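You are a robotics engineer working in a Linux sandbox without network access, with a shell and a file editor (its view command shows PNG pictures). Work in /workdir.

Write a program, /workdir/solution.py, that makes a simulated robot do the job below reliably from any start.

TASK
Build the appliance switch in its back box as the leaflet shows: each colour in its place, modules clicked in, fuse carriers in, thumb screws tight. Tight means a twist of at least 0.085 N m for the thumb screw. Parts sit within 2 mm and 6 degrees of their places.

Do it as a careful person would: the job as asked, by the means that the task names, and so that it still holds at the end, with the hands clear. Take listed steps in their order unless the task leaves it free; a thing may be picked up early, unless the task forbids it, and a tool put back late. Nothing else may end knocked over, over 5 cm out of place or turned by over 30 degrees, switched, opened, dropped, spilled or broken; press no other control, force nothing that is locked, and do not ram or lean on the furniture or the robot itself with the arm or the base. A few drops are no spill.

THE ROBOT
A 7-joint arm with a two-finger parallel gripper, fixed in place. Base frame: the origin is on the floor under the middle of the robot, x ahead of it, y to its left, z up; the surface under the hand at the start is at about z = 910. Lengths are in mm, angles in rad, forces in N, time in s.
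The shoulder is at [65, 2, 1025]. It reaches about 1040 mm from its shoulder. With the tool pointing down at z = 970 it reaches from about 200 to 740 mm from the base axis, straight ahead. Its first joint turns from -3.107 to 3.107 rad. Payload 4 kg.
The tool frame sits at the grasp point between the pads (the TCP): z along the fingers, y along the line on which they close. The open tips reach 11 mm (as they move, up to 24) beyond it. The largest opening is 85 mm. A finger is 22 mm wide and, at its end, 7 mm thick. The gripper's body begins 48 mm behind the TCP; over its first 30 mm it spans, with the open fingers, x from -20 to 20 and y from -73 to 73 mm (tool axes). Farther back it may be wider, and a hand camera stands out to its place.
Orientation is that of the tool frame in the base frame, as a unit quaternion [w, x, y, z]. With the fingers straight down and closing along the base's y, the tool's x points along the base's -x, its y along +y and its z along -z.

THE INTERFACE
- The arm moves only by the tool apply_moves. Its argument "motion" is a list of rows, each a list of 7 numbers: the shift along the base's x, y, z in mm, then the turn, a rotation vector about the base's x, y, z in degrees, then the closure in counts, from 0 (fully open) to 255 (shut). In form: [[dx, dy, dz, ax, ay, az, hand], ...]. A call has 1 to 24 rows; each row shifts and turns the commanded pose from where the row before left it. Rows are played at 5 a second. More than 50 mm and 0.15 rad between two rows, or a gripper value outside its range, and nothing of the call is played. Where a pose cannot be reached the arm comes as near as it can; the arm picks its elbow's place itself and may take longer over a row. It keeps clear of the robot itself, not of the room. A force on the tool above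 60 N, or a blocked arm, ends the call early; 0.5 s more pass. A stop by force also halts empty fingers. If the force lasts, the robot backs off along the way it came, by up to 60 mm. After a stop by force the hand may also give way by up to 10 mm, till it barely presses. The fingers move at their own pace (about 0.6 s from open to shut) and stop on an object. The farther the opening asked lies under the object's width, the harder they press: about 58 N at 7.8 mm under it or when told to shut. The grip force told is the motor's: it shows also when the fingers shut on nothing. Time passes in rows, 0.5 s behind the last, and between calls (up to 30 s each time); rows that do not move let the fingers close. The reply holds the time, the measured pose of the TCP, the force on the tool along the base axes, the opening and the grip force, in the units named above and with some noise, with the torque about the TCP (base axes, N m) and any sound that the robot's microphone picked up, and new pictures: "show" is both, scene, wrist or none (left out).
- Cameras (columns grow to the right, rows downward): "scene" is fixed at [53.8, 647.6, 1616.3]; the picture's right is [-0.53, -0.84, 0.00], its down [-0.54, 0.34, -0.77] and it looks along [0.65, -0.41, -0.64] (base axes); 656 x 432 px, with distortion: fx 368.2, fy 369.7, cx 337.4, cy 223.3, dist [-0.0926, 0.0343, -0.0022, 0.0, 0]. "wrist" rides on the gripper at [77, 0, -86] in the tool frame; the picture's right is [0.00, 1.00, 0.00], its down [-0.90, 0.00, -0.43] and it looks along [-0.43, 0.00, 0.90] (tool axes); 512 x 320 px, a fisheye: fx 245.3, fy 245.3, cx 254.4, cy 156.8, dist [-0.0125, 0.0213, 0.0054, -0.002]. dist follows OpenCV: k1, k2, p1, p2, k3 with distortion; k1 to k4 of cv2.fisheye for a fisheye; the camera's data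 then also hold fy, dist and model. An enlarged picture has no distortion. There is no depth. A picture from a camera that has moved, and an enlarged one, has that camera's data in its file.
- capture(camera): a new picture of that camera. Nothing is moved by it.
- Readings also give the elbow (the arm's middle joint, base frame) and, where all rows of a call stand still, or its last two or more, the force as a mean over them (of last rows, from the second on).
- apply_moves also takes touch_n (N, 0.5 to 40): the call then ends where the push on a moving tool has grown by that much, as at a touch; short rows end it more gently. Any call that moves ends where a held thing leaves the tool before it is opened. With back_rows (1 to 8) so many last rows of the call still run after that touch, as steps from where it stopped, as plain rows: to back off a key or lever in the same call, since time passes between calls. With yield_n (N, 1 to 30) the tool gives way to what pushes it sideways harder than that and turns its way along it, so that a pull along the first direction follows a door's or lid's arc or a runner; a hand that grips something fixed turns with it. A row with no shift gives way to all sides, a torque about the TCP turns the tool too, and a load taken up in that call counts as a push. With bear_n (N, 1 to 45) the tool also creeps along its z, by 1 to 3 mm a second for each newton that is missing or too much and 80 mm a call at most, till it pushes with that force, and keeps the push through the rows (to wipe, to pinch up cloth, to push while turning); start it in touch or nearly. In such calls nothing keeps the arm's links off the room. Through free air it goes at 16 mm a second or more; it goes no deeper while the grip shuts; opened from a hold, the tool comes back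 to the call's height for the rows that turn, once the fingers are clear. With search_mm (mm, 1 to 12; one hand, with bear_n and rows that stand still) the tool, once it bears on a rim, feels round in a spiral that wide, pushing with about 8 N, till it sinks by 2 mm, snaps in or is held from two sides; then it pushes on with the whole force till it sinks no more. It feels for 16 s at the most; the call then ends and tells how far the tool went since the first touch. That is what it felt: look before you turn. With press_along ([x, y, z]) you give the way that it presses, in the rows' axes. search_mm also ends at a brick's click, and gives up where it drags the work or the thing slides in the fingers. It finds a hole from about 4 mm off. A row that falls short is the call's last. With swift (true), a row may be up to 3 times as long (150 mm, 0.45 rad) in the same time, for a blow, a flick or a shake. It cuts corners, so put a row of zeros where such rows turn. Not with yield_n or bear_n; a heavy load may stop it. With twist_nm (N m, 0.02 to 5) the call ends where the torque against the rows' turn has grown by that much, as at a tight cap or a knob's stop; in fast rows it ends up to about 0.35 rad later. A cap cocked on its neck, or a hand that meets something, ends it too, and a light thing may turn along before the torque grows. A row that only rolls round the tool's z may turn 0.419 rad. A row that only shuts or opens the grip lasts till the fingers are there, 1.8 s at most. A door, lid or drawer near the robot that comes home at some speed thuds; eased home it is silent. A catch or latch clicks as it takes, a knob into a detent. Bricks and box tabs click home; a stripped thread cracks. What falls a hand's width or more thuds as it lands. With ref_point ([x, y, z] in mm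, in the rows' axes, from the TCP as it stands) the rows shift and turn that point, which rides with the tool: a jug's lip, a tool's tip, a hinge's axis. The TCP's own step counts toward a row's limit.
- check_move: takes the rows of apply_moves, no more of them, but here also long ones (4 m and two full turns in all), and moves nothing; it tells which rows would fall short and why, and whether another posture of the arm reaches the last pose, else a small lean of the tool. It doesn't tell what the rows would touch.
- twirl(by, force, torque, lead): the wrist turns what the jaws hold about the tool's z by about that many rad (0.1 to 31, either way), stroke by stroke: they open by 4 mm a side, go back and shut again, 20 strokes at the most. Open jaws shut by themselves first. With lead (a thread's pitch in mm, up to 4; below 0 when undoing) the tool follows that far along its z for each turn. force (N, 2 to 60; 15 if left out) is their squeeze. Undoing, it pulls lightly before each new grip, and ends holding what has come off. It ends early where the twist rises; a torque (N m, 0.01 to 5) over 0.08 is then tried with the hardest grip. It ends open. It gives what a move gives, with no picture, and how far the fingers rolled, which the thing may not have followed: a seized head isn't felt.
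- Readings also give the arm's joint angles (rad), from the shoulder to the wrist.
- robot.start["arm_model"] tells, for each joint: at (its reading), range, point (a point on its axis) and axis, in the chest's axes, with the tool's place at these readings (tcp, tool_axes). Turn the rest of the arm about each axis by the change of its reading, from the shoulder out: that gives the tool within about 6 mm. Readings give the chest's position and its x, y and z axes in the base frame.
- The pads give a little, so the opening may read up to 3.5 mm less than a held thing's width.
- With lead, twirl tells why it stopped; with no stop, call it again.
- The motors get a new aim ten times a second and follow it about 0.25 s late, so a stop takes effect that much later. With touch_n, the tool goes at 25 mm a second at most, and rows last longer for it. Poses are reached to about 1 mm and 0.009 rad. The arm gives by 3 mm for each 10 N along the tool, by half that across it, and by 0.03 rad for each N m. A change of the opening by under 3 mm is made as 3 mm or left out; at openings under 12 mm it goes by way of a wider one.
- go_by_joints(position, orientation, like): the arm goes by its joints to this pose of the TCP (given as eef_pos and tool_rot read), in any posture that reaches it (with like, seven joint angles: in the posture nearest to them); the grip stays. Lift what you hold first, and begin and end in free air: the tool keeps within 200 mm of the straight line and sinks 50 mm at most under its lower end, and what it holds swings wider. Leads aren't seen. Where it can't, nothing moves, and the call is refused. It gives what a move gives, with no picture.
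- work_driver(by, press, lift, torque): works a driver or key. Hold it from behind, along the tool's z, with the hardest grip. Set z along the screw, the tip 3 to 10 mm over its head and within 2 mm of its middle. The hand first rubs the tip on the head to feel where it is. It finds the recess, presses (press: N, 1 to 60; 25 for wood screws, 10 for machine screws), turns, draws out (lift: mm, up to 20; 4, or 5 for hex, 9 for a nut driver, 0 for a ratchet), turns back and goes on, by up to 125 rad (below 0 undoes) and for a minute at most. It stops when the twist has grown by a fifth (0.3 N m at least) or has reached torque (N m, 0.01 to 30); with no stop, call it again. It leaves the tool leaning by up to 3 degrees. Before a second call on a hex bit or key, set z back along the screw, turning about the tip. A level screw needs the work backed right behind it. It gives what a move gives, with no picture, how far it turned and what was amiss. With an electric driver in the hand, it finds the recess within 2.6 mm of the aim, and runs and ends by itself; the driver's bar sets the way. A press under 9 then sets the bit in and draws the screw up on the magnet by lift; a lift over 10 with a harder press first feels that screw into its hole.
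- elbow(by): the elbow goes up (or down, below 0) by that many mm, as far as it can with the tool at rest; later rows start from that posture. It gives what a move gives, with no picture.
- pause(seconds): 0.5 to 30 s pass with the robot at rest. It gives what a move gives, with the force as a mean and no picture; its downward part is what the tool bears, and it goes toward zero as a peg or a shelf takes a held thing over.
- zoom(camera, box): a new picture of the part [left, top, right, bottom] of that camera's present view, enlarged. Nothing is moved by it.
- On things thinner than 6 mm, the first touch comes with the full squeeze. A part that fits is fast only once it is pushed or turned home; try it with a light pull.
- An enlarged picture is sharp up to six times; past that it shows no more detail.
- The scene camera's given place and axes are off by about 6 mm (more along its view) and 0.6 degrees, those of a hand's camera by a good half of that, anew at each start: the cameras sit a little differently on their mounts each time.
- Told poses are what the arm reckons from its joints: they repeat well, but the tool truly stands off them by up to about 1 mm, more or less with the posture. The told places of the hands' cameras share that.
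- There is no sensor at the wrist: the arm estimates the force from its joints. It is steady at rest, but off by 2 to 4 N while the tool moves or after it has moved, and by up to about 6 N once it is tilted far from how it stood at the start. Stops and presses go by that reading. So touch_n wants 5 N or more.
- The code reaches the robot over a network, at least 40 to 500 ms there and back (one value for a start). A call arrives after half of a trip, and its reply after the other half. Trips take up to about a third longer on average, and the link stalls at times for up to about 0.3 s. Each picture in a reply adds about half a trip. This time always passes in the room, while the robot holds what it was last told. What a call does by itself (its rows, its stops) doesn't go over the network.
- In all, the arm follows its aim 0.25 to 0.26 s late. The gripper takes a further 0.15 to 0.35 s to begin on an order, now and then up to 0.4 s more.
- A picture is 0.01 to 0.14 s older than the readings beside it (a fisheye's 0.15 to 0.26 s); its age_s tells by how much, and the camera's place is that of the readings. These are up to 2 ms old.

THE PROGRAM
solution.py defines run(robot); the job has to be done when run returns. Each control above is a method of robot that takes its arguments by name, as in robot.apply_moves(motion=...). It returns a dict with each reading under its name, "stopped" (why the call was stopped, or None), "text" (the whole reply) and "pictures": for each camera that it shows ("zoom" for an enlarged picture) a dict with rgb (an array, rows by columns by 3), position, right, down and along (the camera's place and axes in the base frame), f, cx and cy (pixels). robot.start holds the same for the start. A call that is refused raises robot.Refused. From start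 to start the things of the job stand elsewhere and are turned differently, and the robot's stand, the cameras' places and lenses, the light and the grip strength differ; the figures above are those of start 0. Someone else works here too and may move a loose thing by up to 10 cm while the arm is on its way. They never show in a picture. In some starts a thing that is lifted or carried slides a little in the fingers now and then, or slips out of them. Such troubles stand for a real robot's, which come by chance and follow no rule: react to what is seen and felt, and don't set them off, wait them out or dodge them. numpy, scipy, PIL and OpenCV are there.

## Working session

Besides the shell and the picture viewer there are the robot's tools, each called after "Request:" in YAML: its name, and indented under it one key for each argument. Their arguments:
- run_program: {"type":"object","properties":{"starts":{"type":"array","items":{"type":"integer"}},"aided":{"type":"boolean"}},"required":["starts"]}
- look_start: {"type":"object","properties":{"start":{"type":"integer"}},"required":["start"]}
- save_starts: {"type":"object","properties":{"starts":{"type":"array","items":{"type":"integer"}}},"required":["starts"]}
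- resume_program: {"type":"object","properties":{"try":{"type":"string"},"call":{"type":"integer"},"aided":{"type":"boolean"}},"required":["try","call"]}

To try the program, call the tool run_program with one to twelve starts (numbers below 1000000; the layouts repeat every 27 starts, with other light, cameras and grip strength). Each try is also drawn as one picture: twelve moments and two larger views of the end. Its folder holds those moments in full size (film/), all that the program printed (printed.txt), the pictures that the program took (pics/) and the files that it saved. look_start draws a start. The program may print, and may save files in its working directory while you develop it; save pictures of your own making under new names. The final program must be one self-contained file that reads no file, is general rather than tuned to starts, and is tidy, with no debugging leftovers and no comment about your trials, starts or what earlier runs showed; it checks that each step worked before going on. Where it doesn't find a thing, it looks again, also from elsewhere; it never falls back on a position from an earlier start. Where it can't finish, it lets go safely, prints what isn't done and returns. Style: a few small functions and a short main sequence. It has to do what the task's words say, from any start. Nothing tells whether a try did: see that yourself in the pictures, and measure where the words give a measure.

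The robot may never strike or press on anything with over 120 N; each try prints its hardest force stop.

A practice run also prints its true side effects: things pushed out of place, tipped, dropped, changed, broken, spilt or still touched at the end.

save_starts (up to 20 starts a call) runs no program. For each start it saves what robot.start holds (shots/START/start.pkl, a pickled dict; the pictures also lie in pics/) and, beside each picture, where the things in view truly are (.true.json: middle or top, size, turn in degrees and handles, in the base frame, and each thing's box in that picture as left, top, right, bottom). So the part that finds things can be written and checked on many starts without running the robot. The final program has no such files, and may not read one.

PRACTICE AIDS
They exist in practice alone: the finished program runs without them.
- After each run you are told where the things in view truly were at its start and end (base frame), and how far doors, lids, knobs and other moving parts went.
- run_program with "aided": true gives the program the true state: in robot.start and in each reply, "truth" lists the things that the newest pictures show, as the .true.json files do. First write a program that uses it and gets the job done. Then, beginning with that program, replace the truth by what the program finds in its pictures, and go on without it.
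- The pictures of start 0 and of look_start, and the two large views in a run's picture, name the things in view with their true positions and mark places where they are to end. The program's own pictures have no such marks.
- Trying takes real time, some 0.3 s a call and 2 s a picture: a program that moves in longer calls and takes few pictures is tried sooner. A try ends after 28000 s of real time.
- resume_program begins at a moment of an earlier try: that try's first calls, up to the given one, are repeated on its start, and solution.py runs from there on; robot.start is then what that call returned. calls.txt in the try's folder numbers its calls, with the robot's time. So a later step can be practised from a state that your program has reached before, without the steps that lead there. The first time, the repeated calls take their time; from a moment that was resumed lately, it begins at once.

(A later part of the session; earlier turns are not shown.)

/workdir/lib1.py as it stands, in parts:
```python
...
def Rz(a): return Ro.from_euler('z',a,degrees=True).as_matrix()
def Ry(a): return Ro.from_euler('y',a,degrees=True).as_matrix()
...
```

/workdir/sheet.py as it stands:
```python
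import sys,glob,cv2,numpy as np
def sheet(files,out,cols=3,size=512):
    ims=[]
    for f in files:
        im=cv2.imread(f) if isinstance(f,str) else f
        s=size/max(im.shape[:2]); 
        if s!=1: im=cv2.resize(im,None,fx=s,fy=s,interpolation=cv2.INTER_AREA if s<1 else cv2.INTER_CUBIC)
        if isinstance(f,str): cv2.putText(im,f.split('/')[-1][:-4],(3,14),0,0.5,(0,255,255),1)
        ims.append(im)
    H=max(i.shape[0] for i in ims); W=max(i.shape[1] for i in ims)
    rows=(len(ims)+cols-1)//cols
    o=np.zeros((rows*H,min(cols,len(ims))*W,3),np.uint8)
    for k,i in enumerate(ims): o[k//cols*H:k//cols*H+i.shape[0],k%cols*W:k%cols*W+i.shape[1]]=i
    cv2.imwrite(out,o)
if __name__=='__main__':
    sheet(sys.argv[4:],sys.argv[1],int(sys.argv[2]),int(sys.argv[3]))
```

Request:
run_program:
  starts: [0]

```text
start 0: the program ran to its end; ended at 114 s after 56 calls; force stops 0; side effects: none; picture: runs/005_start0/film.png
truly, at the start (base frame, mm): grid frame middle [455.0, -44.0, 914.0], turned 7.0 degrees; grid frame middle [606.0, 0.0, 914.0], turned -119.0 degrees; fuse carrier middle [507.0, 324.0, 922.0], turned -101.0 degrees; fuse carrier middle [562.0, 427.0, 922.0], turned -71.0 degrees; fuse carrier middle [498.0, 414.0, 922.0], turned 50.0 degrees; fuse carrier middle [604.0, 470.0, 922.0], turned 12.0 degrees; face plate middle [443.0, -185.0, 936.0], turned -90.0 degrees; red switch module middle [395.0, 443.0, 923.0], turned -43.0 degrees; fuse module middle [360.0, 71.0, 923.0], turned -37.0 degrees; blue switch module middle [596.0, 355.0, 923.0], turned 116.0 degrees; fuse module middle [564.0, 233.0, 923.0], turned -36.0 degrees; green switch module middle [464.0, 480.0, 923.0], turned 85.0 degrees; fuse module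 middle [588.0, 121.0, 923.0], turned -173.0 degrees; yellow switch module middle [407.0, 345.0, 923.0], turned -31.0 degrees; fuse module middle [442.0, 240.0, 923.0], turned 148.0 degrees; thumb screw middle [490.0, -75.0, 917.0], turned -83.0 degrees
truly, at the end (base frame, mm): grid frame middle [455.0, -44.0, 914.0], turned 7.0 degrees; grid frame middle [606.0, 0.0, 914.0], turned -119.0 degrees; fuse carrier middle [507.0, 324.0, 922.0], turned -101.0 degrees; fuse carrier middle [562.0, 427.0, 922.0], turned -71.0 degrees; fuse carrier middle [498.0, 414.0, 922.0], turned 50.0 degrees; fuse carrier middle [604.0, 470.0, 922.0], turned 12.0 degrees; face plate middle [443.0, -185.0, 936.0], turned -90.0 degrees; red switch module middle [395.0, 443.0, 923.0], turned -43.0 degrees; fuse module middle [360.0, 71.0, 923.0], turned -37.0 degrees; blue switch module middle [596.0, 355.0, 923.0], turned 116.0 degrees; fuse module middle [564.0, 233.0, 923.0], turned -36.0 degrees; green switch module middle [464.0, 480.0, 923.0], turned 85.0 degrees; fuse module middle [588.0, 121.0, 923.0], turned -173.0 degrees; yellow switch module middle [407.0, 345.0, 923.0], turned -31.0 degrees; fuse module middle [442.0, 240.0, 923.0], turned 148.0 degrees; thumb screw middle [490.0, -75.0, 917.0], turned -83.0 degrees
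4   0.92 -0.25  1.78 -1.11] like [ 0.41  0.36 -0.2   1.4   0.08  1.38 -1.17] dq [-0.    0.01  0.   -0.01 -0.    0.    0.  ] None
unreachable [np.float64(478.96964157521444), np.float64(299.1637939390872), 1050]
jgo dt 2.9 err [-0.2 -0.7  0.1] [0.06 0.32 0.22] from [ 0.4   0.37 -0.2   1.4   0.08  1.37 -1.16] like [ 0.13 -0.07  0.    2.1  -0.65  0.81 -1.87] dq [-0.    0.    0.01 -0.   -0.    0.01  0.01] None
jgo dt 3.8 err [-0.1  0.2 -0.4] [ 0.03 -0.16  0.14] from [ 0.13 -0.07 -0.    2.1  -0.64  0.8  -1.88] like [ 0.    0.78 -0.46  0.91 -0.17  1.87 -0.98] dq [ 0.01  0.01  0.03 -0.01 -0.01  0.    0.02] None
jgo dt 6.7 err [-0.1  0.1  0.3] [ 0.1  -0.17 -0.18] from [ 0.02  0.79 -0.41  0.9  -0.2   1.87 -0.96] like [ 0.77  0.31 -0.48  1.68  0.74  1.4   1.13] dq [-0.01  0.02 -0.02 -0.01  0.01  0.01 -0.01] None
jgo dt 4.7 err [0.  0.7 0.2] [-0.04 -0.08  0.23] from [ 0.75  0.33 -0.5   1.67  0.75  1.41  1.13] like [ 1.19 -0.17  0.67  1.97  0.32  1.03  2.5 ] dq [-0.03 -0.02 -0.03  0.02  0.01 -0.    0.  ] None
jgo dt 11.3 err [ 0.2 -0.1 -0.1] [ 0.01 -0.21  0.2 ] from [ 1.16 -0.19  0.64  1.99  0.32  1.02  2.5 ] like [-0.11  0.31  0.23  1.55 -0.47  1.46 -1.14] dq [ 0.01 -0.01  0.02  0.01 -0.    0.    0.01] None
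jgo dt 7.1 err [ 0.1  0.2 -0. ] [-0.17 -0.02 -0.08] from [-0.1   0.3   0.25  1.56 -0.48  1.46 -1.12] like [0.82 0.52 0.3  1.23 0.22 1.63 1.02] dq [-0.   -0.01  0.    0.    0.    0.    0.  ] None
refused it found no way there; nothing moved
jgo dt 6.3 err [-0.4 -0.5  0. ] [ 0.22 -0.05  0.15] from [0.82 0.51 0.3  1.24 0.22 1.64 1.02] like [-1.02  0.81 -0.33  0.81 -0.21  1.96 -0.87] dq [ 0.01  0.01  0.04 -0.01 -0.02  0.01  0.02] None
jgo dt 5.5 err [0.3 0.3 0.4] [0.1  0.14 0.35] from [-1.    0.81 -0.28  0.81 -0.24  1.96 -0.86] like [-0.01  0.49  0.65  1.3  -0.33  1.39 -2.5 ] dq [-0.   -0.02 -0.01  0.01  0.01  0.   -0.  ] None
jgo dt 12.0 err [0.3 0.2 0.3] [-0.25 -0.22 -0.21] from [-0.    0.46  0.64  1.32 -0.32  1.38 -2.51] like [0.95 0.63 0.13 1.02 0.26 1.55 1.42] dq [ 0. -0.  0. -0.  0.  0. -0.] None
100 52.0
200 17.9
255 0.0
t: 114.0
eef_pos: [480.5, 354.6, 1007.5]
tool_rot: [0.151, 0.414, 0.895, -0.072]
wrist_force: [0.7, 0.3, 1.1]
mean force: [0.9, 0.23, 1.01]
moment: [0.04, 0.21, 0.07]
opening: 0.0
grip_force: 43.1
joint angles: [0.942, 0.641, 0.12, 1.131, 0.264, 1.429, 1.386]
elbow: [212.0, 201.0, 1361.8]
joints allow a turn about the tool's z of: [5.236, -1.92]
chest position: [-0.0, 0.3, 1024.7]
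chest axes: [[1.0, 0.0, 0.0], [0.0, 1.0, 0.0], [0.0, 0.0, 1.0]]
```

```bash
cd /workdir; d=$(ls -d runs/*|tail -1); cut -c1-260 $d/printed.txt; python3 sheet.py v/a.png 4 450 $d/pics/*zoom.png
```

```text
jgo dt 3.3 err [-0.1 -0.   0.1] [-0.17 -0.1  -0.1 ] from [ 1.9  -0.39  1.29  1.31  0.4   1.92  2.64] like [ 1.01  0.45  0.34  1.29 -0.15  1.43  1.92] dq [-0.03 -0.01 -0.06  0.01  0.03 -0.   -0.02] None
jgo dt 9.1 err [0.4 0.3 0. ] [ 0.09 -0.07 -0.13] from [ 0.96  0.44  0.26  1.3  -0.12  1.43  1.9 ] like [-0.33 -0.08 -0.81  2.09  2.55 -0.66  0.92] dq [ 0.08  0.03  0.07 -0.02  0.04  0.01 -0.03] None
unreachable [np.float64(442.9314603415394), np.float64(404.7999922173154), 1050]
jgo dt 8.3 err [0.4 0.2 0.5] [-0.13 -0.12  0.  ] from [-0.24 -0.06 -0.73  2.07  2.58 -0.65  0.9 ] like [ 1.18  0.48 -0.17  1.41  0.65  1.5   1.14] dq [-0.01  0.01 -0.02 -0.01  0.01  0.01 -0.  ] None
jgo dt 7.2 err [ 0.1 -0.2  0.1] [0.05 0.14 0.14] from [ 1.16  0.48 -0.2   1.4   0.65  1.5   1.13] like [ 0.19  0.78 -0.46  0.92 -0.22  1.78 -1.13] dq [ 0.02  0.01  0.04 -0.01 -0.02  0.01  0.02] None
jgo dt 2.0 err [-0.3 -0.4  0.3] [-0.16  0.19 -0.05] from [ 0.21  0.77 -0.4   0.92 -0.25  1.78 -1.11] like [ 0.41  0.36 -0.2   1.4   0.08  1.38 -1.17] dq [-0.    0.01  0.   -0.01 -0.    0.    0.  ] None
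unreachable [np.float64(478.96964157521444), np.float64(299.1637939390872), 1050]
jgo dt 2.9 err [-0.2 -0.7  0.1] [0.06 0.32 0.22] from [ 0.4   0.37 -0.2   1.4   0.08  1.37 -1.16] like [ 0.13 -0.07  0.    2.1  -0.65  0.81 -1.87] dq [-0.    0.    0.01 -0.   -0.    0.01  0.01] None
jgo dt 3.8 err [-0.1  0.2 -0.4] [ 0.03 -0.16  0.14] from [ 0.13 -0.07 -0.    2.1  -0.64  0.8  -1.88] like [ 0.    0.78 -0.46  0.91 -0.17  1.87 -0.98] dq [ 0.01  0.01  0.03 -0.01 -0.01  0.    0.02] None
jgo dt 6.7 err [-0.1  0.1  0.3] [ 0.1  -0.17 -0.18] from [ 0.02  0.79 -0.41  0.9  -0.2   1.87 -0.96] like [ 0.77  0.31 -0.48  1.68  0.74  1.4   1.13] dq [-0.01  0.02 -0.02 -0.01  0.01  0.01 -0.01] None
jgo dt 4.7 err [0.  0.7 0.2] [-0.04 -0.08  0.23] from [ 0.75  0.33 -0.5   1.67  0.75  1.41  1.13] like [ 1.19 -0.17  0.67  1.97  0.32  1.03  2.5 ] dq [-0.03 -0.02 -0.03  0.02  0.01 -0.    0.  ] None
jgo dt 11.3 err [ 0.2 -0.1 -0.1] [ 0.01 -0.21  0.2 ] from [ 1.16 -0.19  0.64  1.99  0.32  1.02  2.5 ] like [-0.11  0.31  0.23  1.55 -0.47  1.46 -1.14] dq [ 0.01 -0.01  0.02  0.01 -0.    0.    0.01] None
jgo dt 7.1 err [ 0.1  0.2 -0. ] [-0.17 -0.02 -0.08] from [-0.1   0.3   0.25  1.56 -0.48  1.46 -1.12] like [0.82 0.52 0.3  1.23 0.22 1.63 1.02] dq [-0.   -0.01  0.    0.    0.    0.    0.  ] None
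refused it found no way there; nothing moved
jgo dt 6.3 err [-0.4 -0.5  0. ] [ 0.22 -0.05  0.15] from [0.82 0.51 0.3  1.24 0.22 1.64 1.02] like [-1.02  0.81 -0.33  0.81 -0.21  1.96 -0.87] dq [ 0.01  0.01  0.04 -0.01 -0.02  0.01  0.02] None
jgo dt 5.5 err [0.3 0.3 0.4] [0.1  0.14 0.35] from [-1.    0.81 -0.28  0.81 -0.24  1.96 -0.86] like [-0.01  0.49  0.65  1.3  -0.33  1.39 -2.5 ] dq [-0.   -0.02 -0.01  0.01  0.01  0.   -0.  ] None
jgo dt 12.0 err [0.3 0.2 0.3] [-0.25 -0.22 -0.21] from [-0.    0.46  0.64  1.32 -0.32  1.38 -2.51] like [0.95 0.63 0.13 1.02 0.26 1.55 1.42] dq [ 0. -0.  0. -0.  0.  0. -0.] None
100 52.0
200 17.9
255 0.0
t: 114.0
eef_pos: [480.5, 354.6, 1007.5]
tool_rot: [0.151, 0.414, 0.895, -0.072]
wrist_force: [0.7, 0.3, 1.1]
mean force: [0.9, 0.23, 1.01]
moment: [0.04, 0.21, 0.07]
opening: 0.0
grip_force: 43.1
joint angles: [0.942, 0.641, 0.12, 1.131, 0.264, 1.429, 1.386]
elbow: [212.0, 201.0, 1361.8]
joints allow a turn about the tool's z of: [5.236, -1.92]
chest position: [-0.0, 0.3, 1024.7]
chest axes: [[1.0, 0.0, 0.0], [0.0, 1.0, 0.0], [0.0, 0.0, 1.0]]
```

View /workdir/v/a.png

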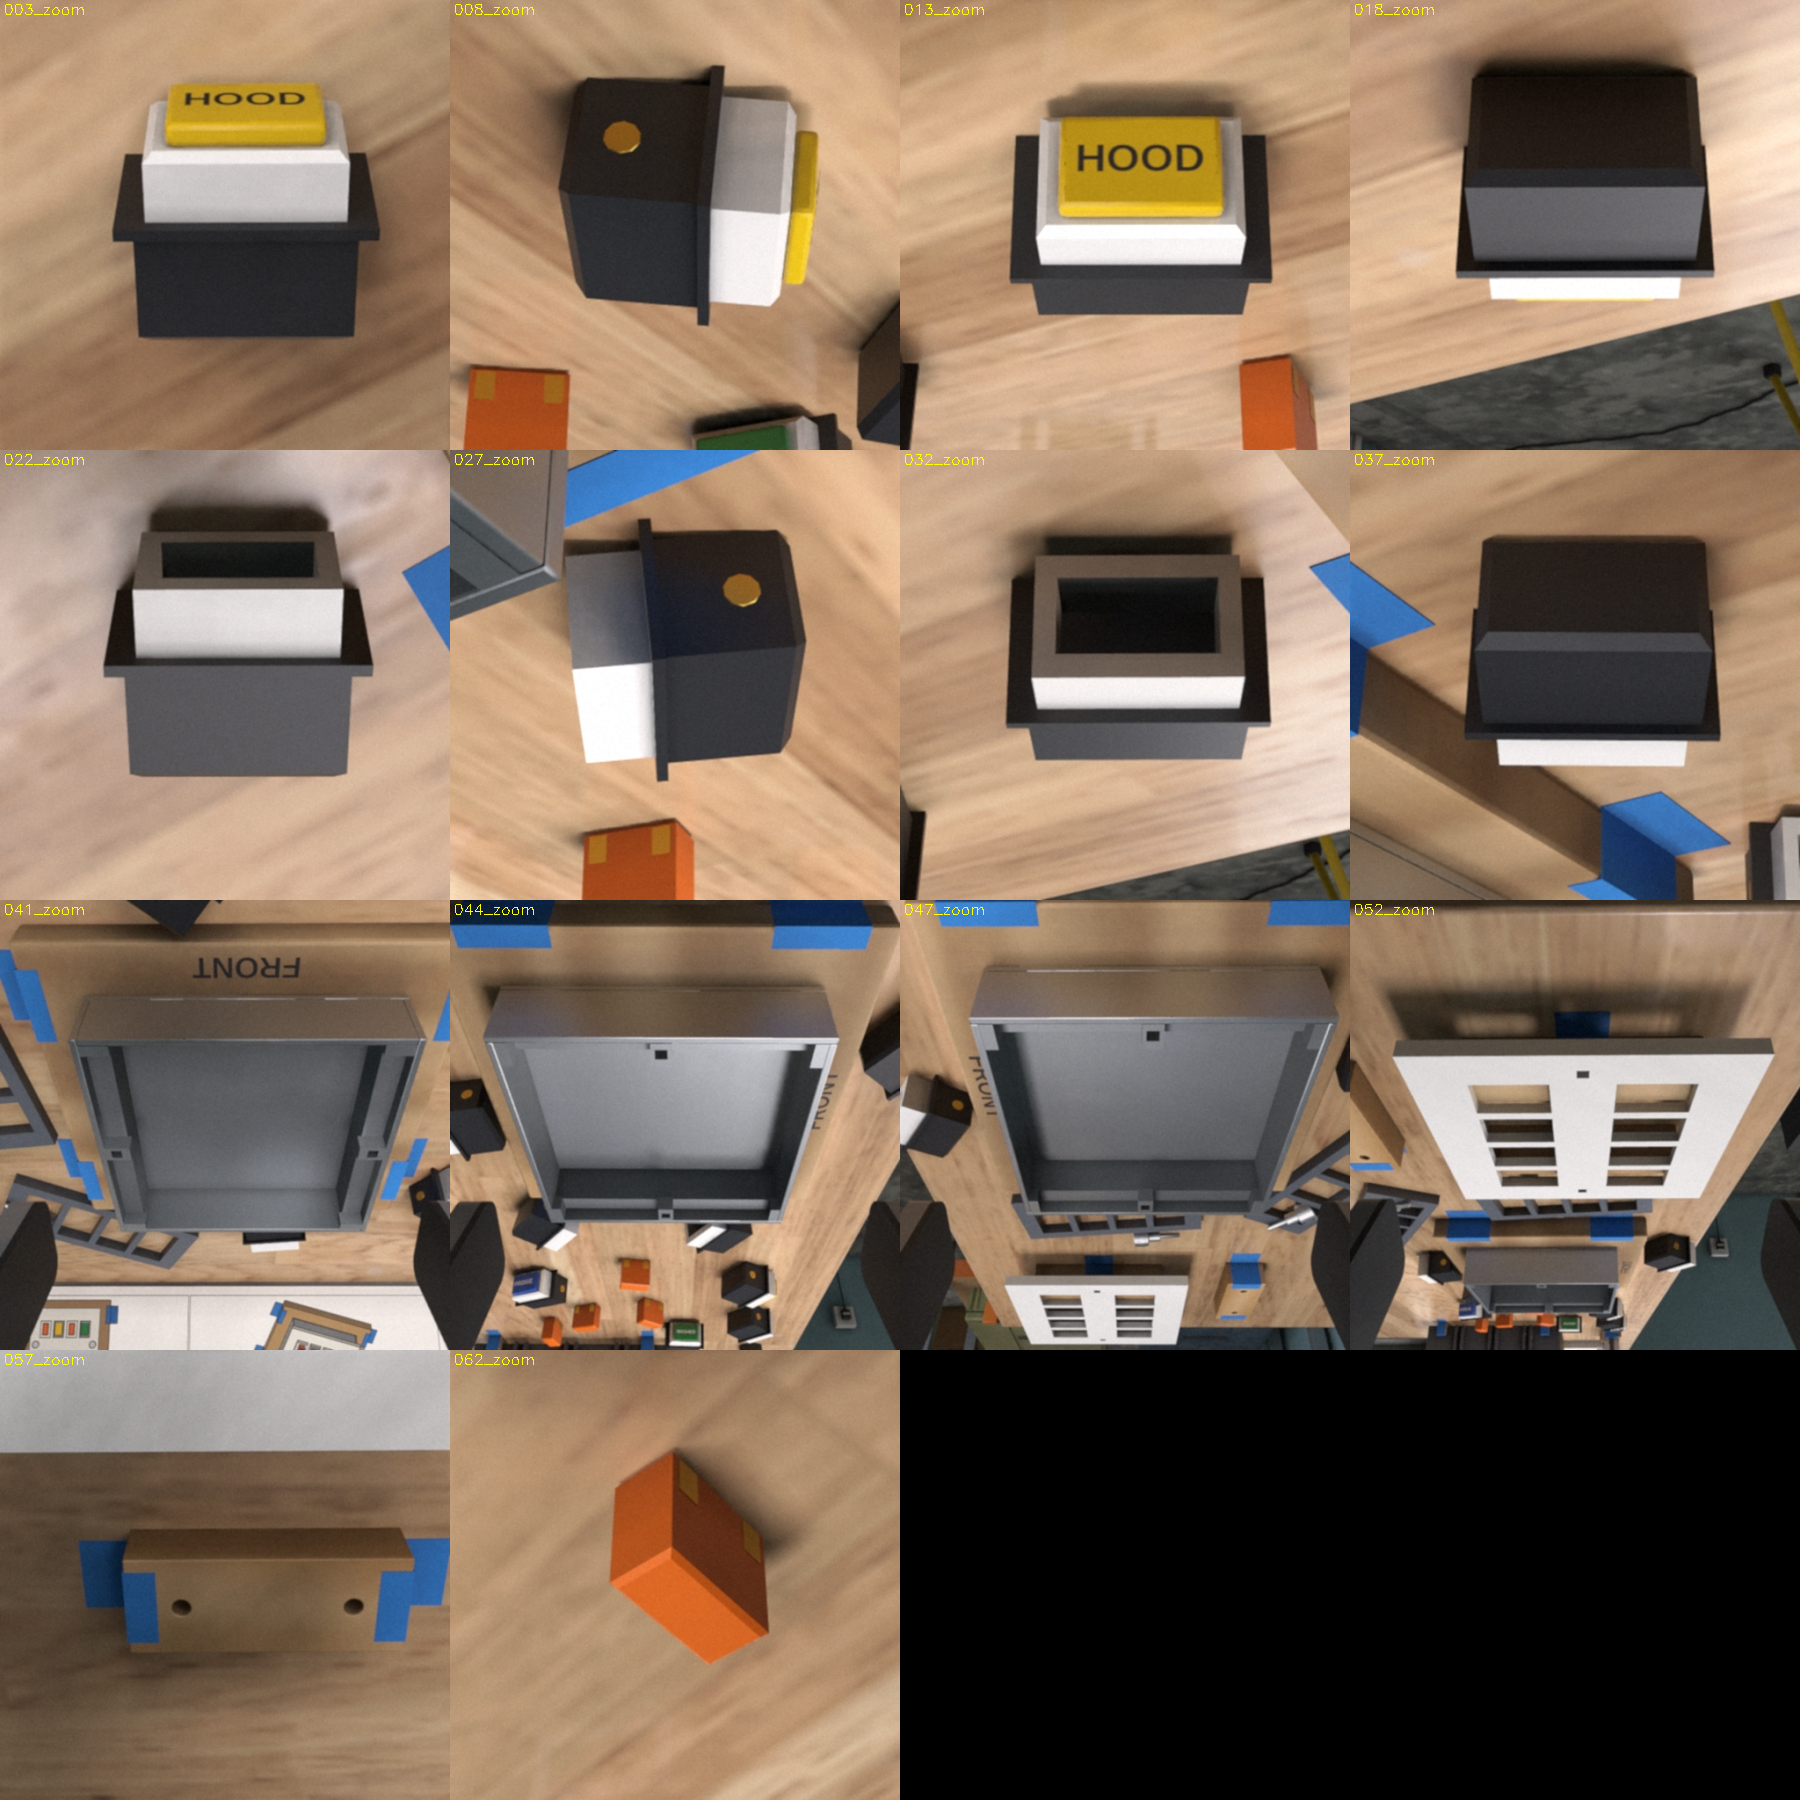

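```bash
cd /workdir
cat > vis.py <<'EOF'
import numpy as np, cv2
from scipy.spatial.transform import Rotation as Ro

def pose(R=np.eye(3), p=(0, 0, 0)):
    T = np.eye(4); T[:3, :3] = R; T[:3, 3] = p
    return T
def twist(x): return pose(cv2.Rodrigues(np.radians(np.array(x[3:6],float)))[0], x[:3])
def carry(T, P): return np.asarray(P) @ T[:3, :3].T + T[:3, 3]
inv=np.linalg.inv

class View:
    def __init__(s, pic, fix=np.eye(4)):
        s.rgb = pic['rgb']; s.f = np.array([pic['f'], pic.get('fy', pic['f'])]); s.c = np.array([pic['cx'], pic['cy']])
        s.model = pic.get('model'); s.dist = pic.get('dist')
        s.told = pose(Ro.from_matrix(np.array([pic['right'], pic['down'], pic['along']]).T).as_matrix(), pic['position'])
        s.set(fix); s.img=cv2.GaussianBlur(np.sqrt(s.rgb.astype(np.float32)*255),(0,0),0.8)
    def set(s, fix): s.T = s.told @ fix; s.eye=s.T[:3,3]
    def project(s, P):
        v = (np.asarray(P) - s.T[:3, 3]) @ s.T[:3, :3]
        if s.model == 'fisheye':
            r = np.maximum(np.hypot(v[..., 0], v[..., 1]), 1e-9); th = np.arctan2(r, v[..., 2]); t2 = th * th; k = s.dist
            xy = v[..., :2] * (th * (1 + t2 * (k[0] + t2 * (k[1] + t2 * (k[2] + t2 * k[3])))) / r)[..., None]
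        else:
            xy = v[..., :2] / np.maximum(v[..., 2:], 1e-3)
            if s.model=='radial':
                k=s.dist; r2=(xy**2).sum(-1,keepdims=True); x,y=xy[...,:1],xy[...,1:]
                xy=xy*(1+k[0]*r2+k[1]*r2*r2)+np.concatenate([2*k[2]*x*y+k[3]*(r2+2*x*x),k[2]*(r2+2*y*y)+2*k[3]*x*y],-1)
        return xy * s.f + s.c
    def ray(s,u):
        u=np.asarray(u,float); xy=(u-s.c)/s.f
        if s.model=='fisheye': xy=cv2.fisheye.undistortPoints(xy.reshape(-1,1,2),np.eye(3),np.array(s.dist)).reshape(xy.shape)
        if s.model=='radial': xy=cv2.undistortPoints(xy.reshape(-1,1,2),np.eye(3),np.array(s.dist,float)).reshape(xy.shape)
        d=np.concatenate([xy,np.ones(xy.shape[:-1]+(1,))],-1)@s.T[:3,:3].T
        return d/np.linalg.norm(d,axis=-1,keepdims=True)
    def hit(s,u,z):
        d=s.ray(u); return s.eye+d*((z-s.eye[2])/d[...,2:])

class Solid:
    """Convex prism or frustum between two rings of corners."""
    def __init__(s, low, high, colour):
        n = len(low); s.V = np.vstack([low, high]); s.colour = colour
        s.faces = [[i, (i + 1) % n, (i + 1) % n + n, i + n] for i in range(n)] + [list(range(n))[::-1], list(range(n, 2 * n))]
        N = np.array([np.cross(s.V[f[1]] - s.V[f[0]], s.V[f[2]] - s.V[f[0]]) for f in s.faces])
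        s.N = N / np.linalg.norm(N, axis=1)[:, None]; s.D = np.array([a @ s.V[f[0]] for a, f in zip(s.N, s.faces)])
        s.edges = np.array([e for i in range(n) for j in [(i + 1) % n] for e in ((i, j, i, n), (i + n, j + n, i, n + 1), (j, j + n, i, j))])
    def blocks(s, P, eye, grow=-0.02):
        a = P @ s.N.T - s.D - grow; b = (eye - P) @ s.N.T
        t = -a / np.where(np.abs(b) < 1e-9, 1e-9, b)
        return np.maximum(np.where(b < 0, t, 0).max(1), 0) < np.where(b >= 0, t, 1).min(1)

def block(x, y, z0, z1, colour, at=(0, 0), taper=0.):
    ring = np.array([[-1, -1], [1, -1], [1, 1], [-1, 1]]) / 2
    return Solid(np.c_[ring * [x, y] + at, [z0] * 4], np.c_[ring * [x - 2 * taper, y - 2 * taper] + at, [z1] * 4], colour)
def rod(d, z0, z1, colour, n=16):
    a = np.arange(n) * 2 * np.pi / n; ring = np.c_[np.cos(a), np.sin(a)] * d / 2
    return Solid(np.c_[ring, [z0] * n], np.c_[ring, [z1] * n], colour)

def outline(solids, eye, gap):
    """Visible edge points of a model; index=(solid,a,b,t)."""
    P, D, I = [], [], []
    for k,s in enumerate(solids):
        front = s.N @ eye > s.D
        for a, b, f, g in s.edges:
            if front[f] != front[g] or (front[f] and s.N[f] @ s.N[g] < 0.8):
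                d = s.V[b] - s.V[a]; L = np.linalg.norm(d); n = max(1, int(L / gap)); t = (np.arange(n) + .5) / n
                P.append(s.V[a] + t[:, None] * d); D.append(np.tile(d / L, (n, 1))); I+=[(k,a,b,x) for x in t]
    P, D, I = np.vstack(P), np.vstack(D), np.array(I)
    ok = ~np.any([s.blocks(P, eye) for s in solids], 0)
    return P[ok], D[ok], I[ok]

def find_edges(view, P, D, reach):
    u = view.project(P); t = view.project(P + D * .1) - u; t /= np.linalg.norm(t, axis=1)[:, None] + 1e-9
    n = np.c_[-t[:, 1], t[:, 0]]; k = np.arange(-reach - 2, reach + 3)
    g = (u[:, None, None] + k[None, :, None, None] * n[:, None, None] + np.array([-3, -1.5, 0, 1.5, 3])[None, None, :, None] * t[:, None, None]).astype(np.float32)
    prof = cv2.remap(view.img, g.reshape(len(u), -1, 2), None, cv2.INTER_LINEAR, borderMode=cv2.BORDER_REPLICATE).reshape(len(u), len(k), 5, 3).mean(2)
    G = np.linalg.norm(prof[:, 2:] - prof[:, :-2], axis=2) / 2
    a, b, c = G[:, :-2], G[:, 1:-1], G[:, 2:]
    score = np.where((b >= a) & (b > c), np.minimum(b, 8), 0) * np.exp(-(k[2:-2] / reach) ** 2)
    j = score.argmax(1); i = np.arange(len(u)); a, b, c = a[i, j], b[i, j], c[i, j]
    off = k[2:-2][j] + np.clip((a - c) / (2 * (a - 2 * b + c) - 1e-6), -.5, .5)
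    h, w = view.rgb.shape[:2]
    w_ = np.clip((b - 1.5) / 4, 0, 1) * (score[i, j] > 0) * ((u > 3) & (u < [w - 4, h - 4])).all(1)
    return u + off[:, None] * n, n, w_

def draw(view,solids,T,scale=1,im=None,col=(0,255,0)):
    if im is None: im=cv2.resize(view.rgb[:,:,::-1].copy(),None,fx=scale,fy=scale,interpolation=cv2.INTER_CUBIC)
    P,D,I=outline(solids,carry(inv(T),view.eye),1.0)
    for u in (view.project(carry(T,P))+.5)*scale-.5:
        if np.abs(u).max()<4000: cv2.circle(im,(int(u[0]*16),int(u[1]*16)),8,col,-1,cv2.LINE_AA,4)
    return im

def loadpic(f):
    import json
    d=json.load(open(f+'.json')); d['rgb']=cv2.imread(f+'.png')[:,:,::-1].copy(); return d
EOF
cat > meas.py <<'EOF'
from vis import *
from lib1 import Rz,Ry,Rx
from scipy.optimize import least_squares
from sheet import sheet
np.set_printoptions(precision=2,suppress=True,linewidth=200)
def ladder(L,W,h,wx,wy,pitch,col,y=0):
    r=(W-wy)/2; e=(L-3*pitch-wx)/2
    S=[block(L,r,0,h,col,(0,y+s*(W-r)/2)) for s in (-1,1)]
    S+=[block(pitch-wx,wy+1,.05,h-.05,col,(k*pitch,y)) for k in (-1,0,1)]
    S+=[block(e,wy+1,.05,h-.05,col,(s*(L-e)/2,y)) for s in (-1,1)]
    return S
def plate(d):
    L,h,wx,wy,pitch,row,hx,hw=[d[k] for k in 'pL ph pwx pwy pitch row hx hw'.split()]
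    r=L/2-row-wy/2; e=(L-3*pitch-wx)/2; c=2*row-wy
    S=[block(L,r,0,h,'w',(0,s*(L-r)/2)) for s in (-1,1)]
    S+=[block(2*hx-hw,c,0,h,'w')]
    for s in (-1,1):
        S+=[block(pitch-wx,wy+1,.05,h-.05,'w',(k*pitch,s*row)) for k in (-1,0,1)]
        S+=[block(e,row+wy/2+.5-hw/2,.05,h-.05,'w',(t*(L-e)/2,s*(row+wy/2+.5+hw/2)/2)) for t in (-1,1)]
        o=L/2-hx-hw/2
        S+=[block(o,hw+1,.1,h-.1,'w',(s*(L-o)/2,0))]
    return S
def frame(d): return ladder(*[d[k] for k in 'fL fW fh fwx fwy pitch'.split()],'g')
def module(d,sw):
    S=[block(d['bx']-2*d['bc'],d['by']-2*d['bc'],-d['bh'],-d['bh']+d['bcz'],'k',taper=-d['bc']),block(d['bx'],d['by'],-d['bh']+d['bcz'],0,'k'),block(d['flx'],d['fly'],0,d['flh'],'k')]
    if sw:
        S+=[block(d['wx'],d['wy'],d['flh'],d['wh']-d['wcz'],'w'),block(d['wx'],d['wy'],d['wh']-d['wcz'],d['wh'],'w',taper=d['wc']),block(d['rx'],d['ry'],d['wh'],d['rh'],'c')]
    else:
        a=(d['wx']-d['kx'])/2;b=(d['wy']-d['ky'])/2
        S+=[block(a,d['wy'],d['flh'],d['wh'],'w',(s*(d['wx']-a)/2,0)) for s in (-1,1)]+[block(d['kx']+1,b,d['flh'],d['wh']-.05,'w',(0,s*(d['wy']-b)/2)) for s in (-1,1)]
    return S
def box(d):
    X,Y,t,H,lw,ld,hx,hw,gw,sw=[d[k] for k in 'BX BY Bt BH lw ld hx bhw gw sw'.split()]
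    S=[]
    for s in (-1,1):
        S+=[block(X+2*t,t,-H,0,'m',(0,s*(Y+t)/2)),block(t,Y,-H,0,'m',(s*(X+t)/2,0)),block(lw,Y,-H,-ld,'m',(s*(X-lw)/2,0))]
        g=d['gh']
        for u in (-1,1):
            S+=[block(lw,sw,-ld,-d['sh'],'m',(s*(X-lw)/2,u*(Y-sw)/2)),block(lw,(gw-hw)/2,-ld,-g,'m',(s*(X-lw)/2,u*(gw+hw)/4))]
        o=X/2-hx-hw/2; i=hx-hw/2-(X/2-lw)
        S+=[block(o,hw+.5,-ld,-g-.05,'m',(s*(X-o)/2,0)),block(i,hw+.5,-ld,-g-.05,'m',(s*(X/2-lw+i/2),0))]
    return S
def carrier(d): return [block(d['cx'],d['cy'],0,d['ch']-d['cc'],'o'),block(d['cx'],d['cy'],d['ch']-d['cc'],d['ch'],'o',taper=d['cc'])]
def screw(d): return [rod(d['sd1'],0,d['sl1'],'m'),rod(d['sd2'],d['sl1'],d['sl2'],'m'),rod(d['sd3'],d['sl2'],d['sl3'],'m')]
def bundle(obs,poses,d,free,fix,reaches,fixfree=True,sig=None):
    names=list(poses)
    for reach in reaches:
        M=[]
        for v,name,mk in obs:
            v.set(fix); T=poses[name]; S=mk(d)
            P,D,I=outline(S,carry(inv(T),v.eye),1.5)
            u,n,w=find_edges(v,carry(T,P),D@T[:3,:3].T,reach); ok=w>0
            M.append((I[ok],u[ok],n[ok],w[ok]))
        nv=len(obs)
        def unpack(x):
            f=fix@twist(x[:6]*fixfree); ps={k:poses[k]@twist(x[6+6*i:12+6*i]) for i,k in enumerate(names)}
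            dd=dict(d); dd.update({k:d[k]+x[6+6*len(names)+i] for i,k in enumerate(free)}); return f,ps,dd
        def res(x):
            f,ps,dd=unpack(x); r=[]; cache={}
            for (v,name,mk),(I,u,n,w) in zip(obs,M):
                v.set(f)
                if name not in cache:
                    S=mk(dd); cache[name]=(np.vstack([s.V for s in S]),np.cumsum([0]+[len(s.V) for s in S]))
                V,o=cache[name]; k=I[:,0].astype(int); P=V[o[k]+I[:,1].astype(int)]*(1-I[:,3:])+V[o[k]+I[:,2].astype(int)]*I[:,3:]
                r.append(((v.project(carry(ps[name],P))-u)*n).sum(1)*w)
            return np.concatenate(r+[x*0.3])
        o=least_squares(res,np.zeros(6+6*len(names)+len(free)),loss='cauchy',f_scale=max(.7,reach/4),max_nfev=6)
        fix,poses,d=unpack(o.x); print(reach,'med',np.median(np.abs(o.fun)).round(2))
    for v,_,_ in obs: v.set(fix)
    print('fix',fix[:3,3],np.degrees(Ro.from_matrix(fix[:3,:3]).as_rotvec()))
    for k in poses: print(k,poses[k][:3,3],Ro.from_matrix(poses[k][:3,:3]).as_euler('xyz',degrees=True))
    print({k:round(float(d[k]),2) for k in free})
    return fix,poses,d
D0=dict(pL=146,ph=8,pwx=22.6,pwy=33.3,pitch=28,row=31,hx=60.3,hw=5,fL=131,fW=53,fh=8,fwx=23.3,fwy=36.5,
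 bx=23,by=36,bc=1.5,bcz=2.5,bh=22,flx=26,fly=42,flh=2,wx=21,wy=32,wh=14,wc=1,wcz=1.5,rx=17,ry=26,rh=18,kx=12.6,ky=24.6,
 BX=132,BY=126,Bt=2.5,BH=35,lw=12,ld=10,gw=8,sw=5,gh=0,sh=0,bhw=4.6,cx=12,cy=24,ch=24,cc=1,sd1=4,sd2=8,sd3=14,sl1=15,sl2=23,sl3=35)
EOF
cat > m1.py <<'EOF'
from meas import *
V=lambda r,n: View(loadpic(f'runs/{r:03d}_start0/pics/{n:03d}_zoom'))
sw=lambda d: module(d,1); fu=lambda d: module(d,0)
obs=[(V(4,13),'plate',plate),(V(5,52),'plate',plate),(V(3,7),'plate',plate),(V(4,8),'frame',frame),(V(3,7),'frame',frame),(V(5,47),'plate',plate)]
poses=dict(plate=pose(Rz(-90),[443,-185,932]),frame=pose(Rz(7),[455,-44,910]))
d=dict(D0); fix=np.eye(4)
sheet([draw(v,mk(d),poses[n]) for v,n,mk in obs],'v/a.png')
fix,poses,d=bundle(obs,poses,d,[],fix,[14,12,10,8,6])
fix,poses,d=bundle(obs,poses,d,'pwx pwy pitch row hx hw fwx fwy fL fW'.split(),fix,[4,3,3])
sheet([draw(v,mk(d),poses[n]) for v,n,mk in obs],'v/b.png')
import pickle; pickle.dump((fix,d),open('m1.pkl','wb'))
EOF
time python3 m1.py
```

```text
14 med 1.67
12 med 1.11
10 med 0.85
8 med 0.64
6 med 0.48
fix [-1.77  3.23 -0.7 ] [-0.07 -0.24 -0.44]
plate [ 444.14 -186.39  932.93] [  0.24  -0.15 -89.63]
frame [456.34 -44.76 908.97] [-1.53 -0.1   7.42]
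{}
4 med 0.35
3 med 0.25
3 med 0.27
fix [-0.07  1.11  0.7 ] [-0.37 -0.36  0.1 ]
plate [ 443.07 -185.09  931.21] [  0.04   0.06 -90.15]
frame [455.34 -43.46 909.04] [-0.55 -0.08  6.92]
{'pwx': 22.54, 'pwy': 33.42, 'pitch': 27.92, 'row': 30.97, 'hx': 60.45, 'hw': 4.8, 'fwx': 22.94, 'fwy': 37.0, 'fL': 130.08, 'fW': 52.52}
real	0m9.172s
user	0m12.915s
sys	0m0.228s
```

View /workdir/v/b.png

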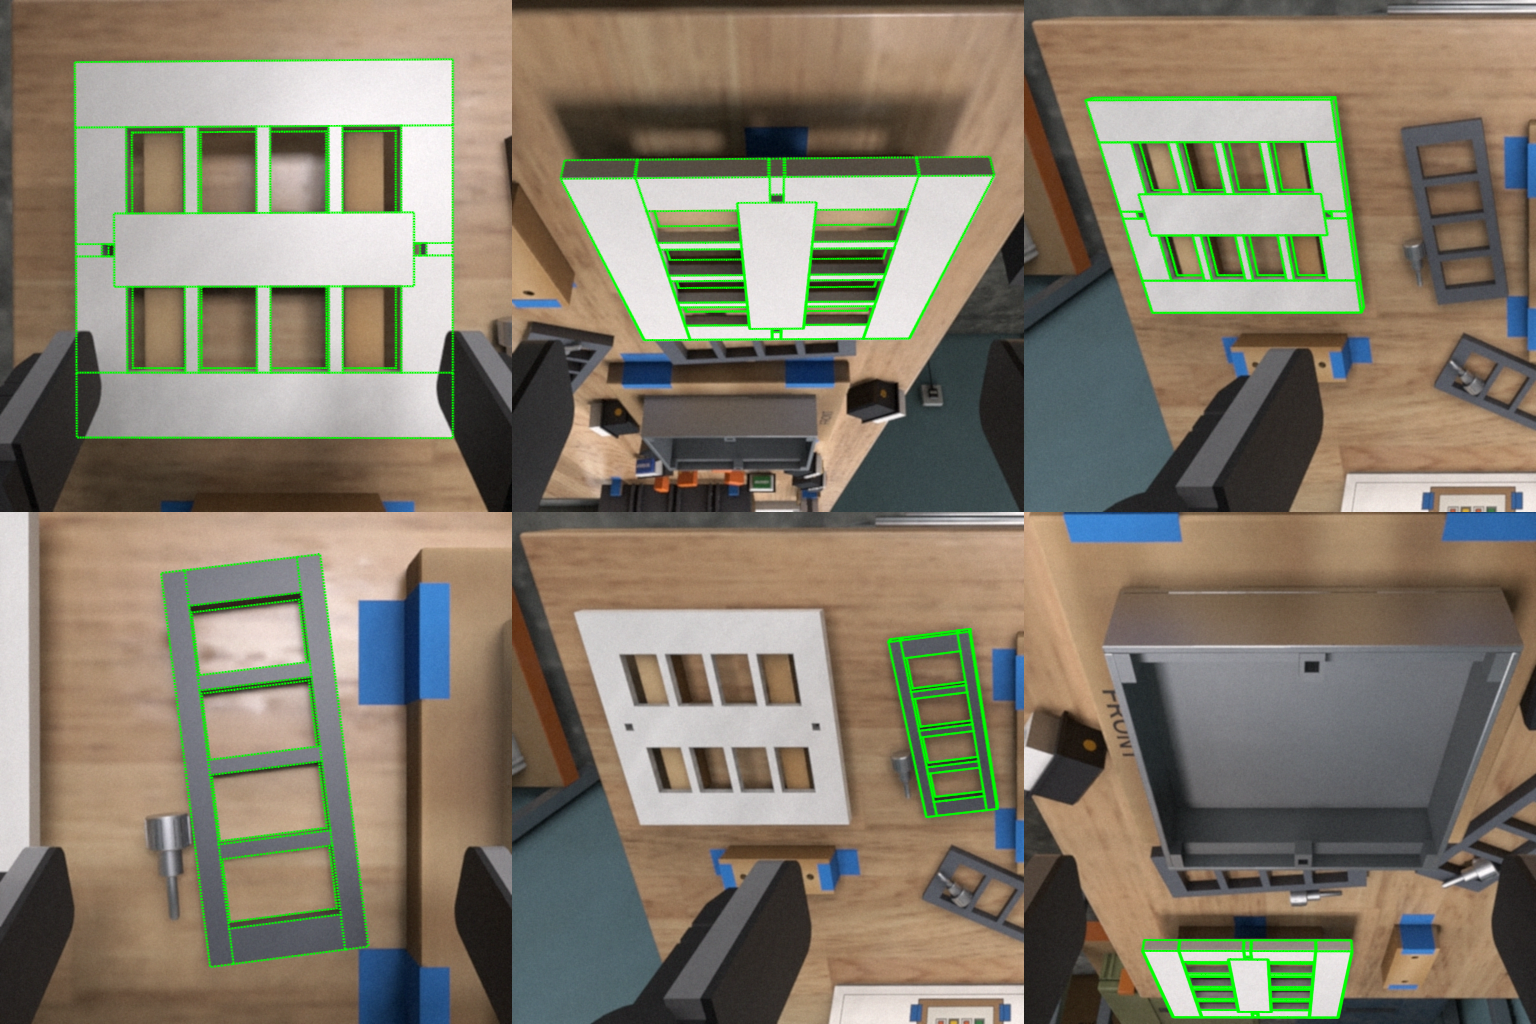

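```bash
cd /workdir; sed -i 's/np.sqrt(s.rgb.astype(np.float32)\*255)/s.rgb.astype(np.float32)/' vis.py; cat > m2.py <<'EOF'
from meas import *
import pickle
fix,d=pickle.load(open('m1.pkl','rb'))
V=lambda r,n: View(loadpic(f'runs/{r:03d}_start0/pics/{n:03d}_zoom'))
sw=lambda d: module(d,1); fu=lambda d: module(d,0)
def lying(c,yaw,cz): 
    R=Rz(yaw)@Ry(-84); return pose(R,np.array(c)-R@[0,0,cz])
obs=[(V(5,n),'y%d'%n,sw) for n in (3,8,13,18)]+[(V(5,n),'f%d'%n,fu) for n in (22,27,32,37)]
poses={n:(lying([407,345,923],-31,-2) if n[0]=='y' else lying([442,240,923],148,-4)) for v,n,m in obs}
for v,n,m in obs: v.set(fix)
sheet([draw(v,mk(d),poses[n]) for v,n,mk in obs],'v/a.png',4,450)
fix,poses,d=bundle(obs,poses,d,[],fix,[14,10,8,6],False)
fix,poses,d=bundle(obs,poses,d,'bx by bc bcz bh flh wx wy wh wc wcz rx ry rh kx ky'.split(),fix,[8,6,4,3,3],False)
sheet([draw(v,mk(d),poses[n]) for v,n,mk in obs],'v/b.png',4,450)
pickle.dump((fix,d),open('m2.pkl','wb'))
EOF
python3 m1.py | tail -4; time python3 m2.py
```

```text
fix [-0.11  1.08  0.52] [-0.38 -0.36  0.1 ]
plate [ 443.06 -185.09  931.28] [  0.04   0.09 -90.14]
frame [455.34 -43.46 909.16] [-0.57 -0.06  6.92]
{'pwx': 22.66, 'pwy': 33.56, 'pitch': 27.95, 'row': 30.98, 'hx': 60.48, 'hw': 4.93, 'fwx': 22.97, 'fwy': 37.0, 'fL': 130.16, 'fW': 52.57}
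14 med 1.76
10 med 0.67
8 med 0.59
6 med 0.53
fix [-0.11  1.08  0.52] [-0.38 -0.36  0.1 ]
y3 [407.17 346.97 922.01] [  2.05 -84.75 -32.89]
y8 [405.81 346.32 920.56] [  3.31 -84.23 -34.18]
y13 [406.57 347.05 922.01] [  1.98 -83.27 -32.65]
y18 [407.53 345.72 924.38] [  1.89 -83.85 -33.08]
f22 [446.72 237.23 922.6 ] [ -3.02 -84.39 150.97]
f27 [445.66 235.94 922.25] [ -0.18 -83.97 147.85]
f32 [446.68 236.63 923.23] [ -0.74 -83.8  148.76]
f37 [446.48 238.78 921.99] [ -6.16 -87.88 154.21]
{}
8 med 0.32
6 med 0.26
4 med 0.17
3 med 0.15
3 med 0.15
fix [-0.11  1.08  0.52] [-0.38 -0.36  0.1 ]
y3 [407.16 346.98 921.77] [  2.43 -84.2  -33.2 ]
y8 [405.99 346.7  920.46] [  1.91 -84.31 -32.68]
y13 [406.57 347.05 922.07] [  2.37 -84.07 -33.08]
y18 [407.4  345.8  924.68] [  2.11 -84.57 -33.26]
f22 [446.52 237.36 922.18] [ -2.79 -84.6  150.77]
f27 [447.11 238.13 921.02] [ -2.9  -84.22 150.64]
f32 [446.19 236.93 923.05] [ -1.   -84.46 149.02]
f37 [447.08 238.41 921.64] [-15.64 -89.28 163.68]
{'bx': 22.07, 'by': 36.0, 'bc': 1.9, 'bcz': 1.9, 'bh': 21.91, 'flh': 2.01, 'wx': 21.11, 'wy': 32.15, 'wh': 14.1, 'wc': 1.58, 'wcz': 1.57, 'rx': 17.95, 'ry': 26.52, 'rh': 17.57, 'kx': 13.06, 'ky': 25.09}
real	0m30.574s
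user	0m35.193s
sys	0m0.112s
```

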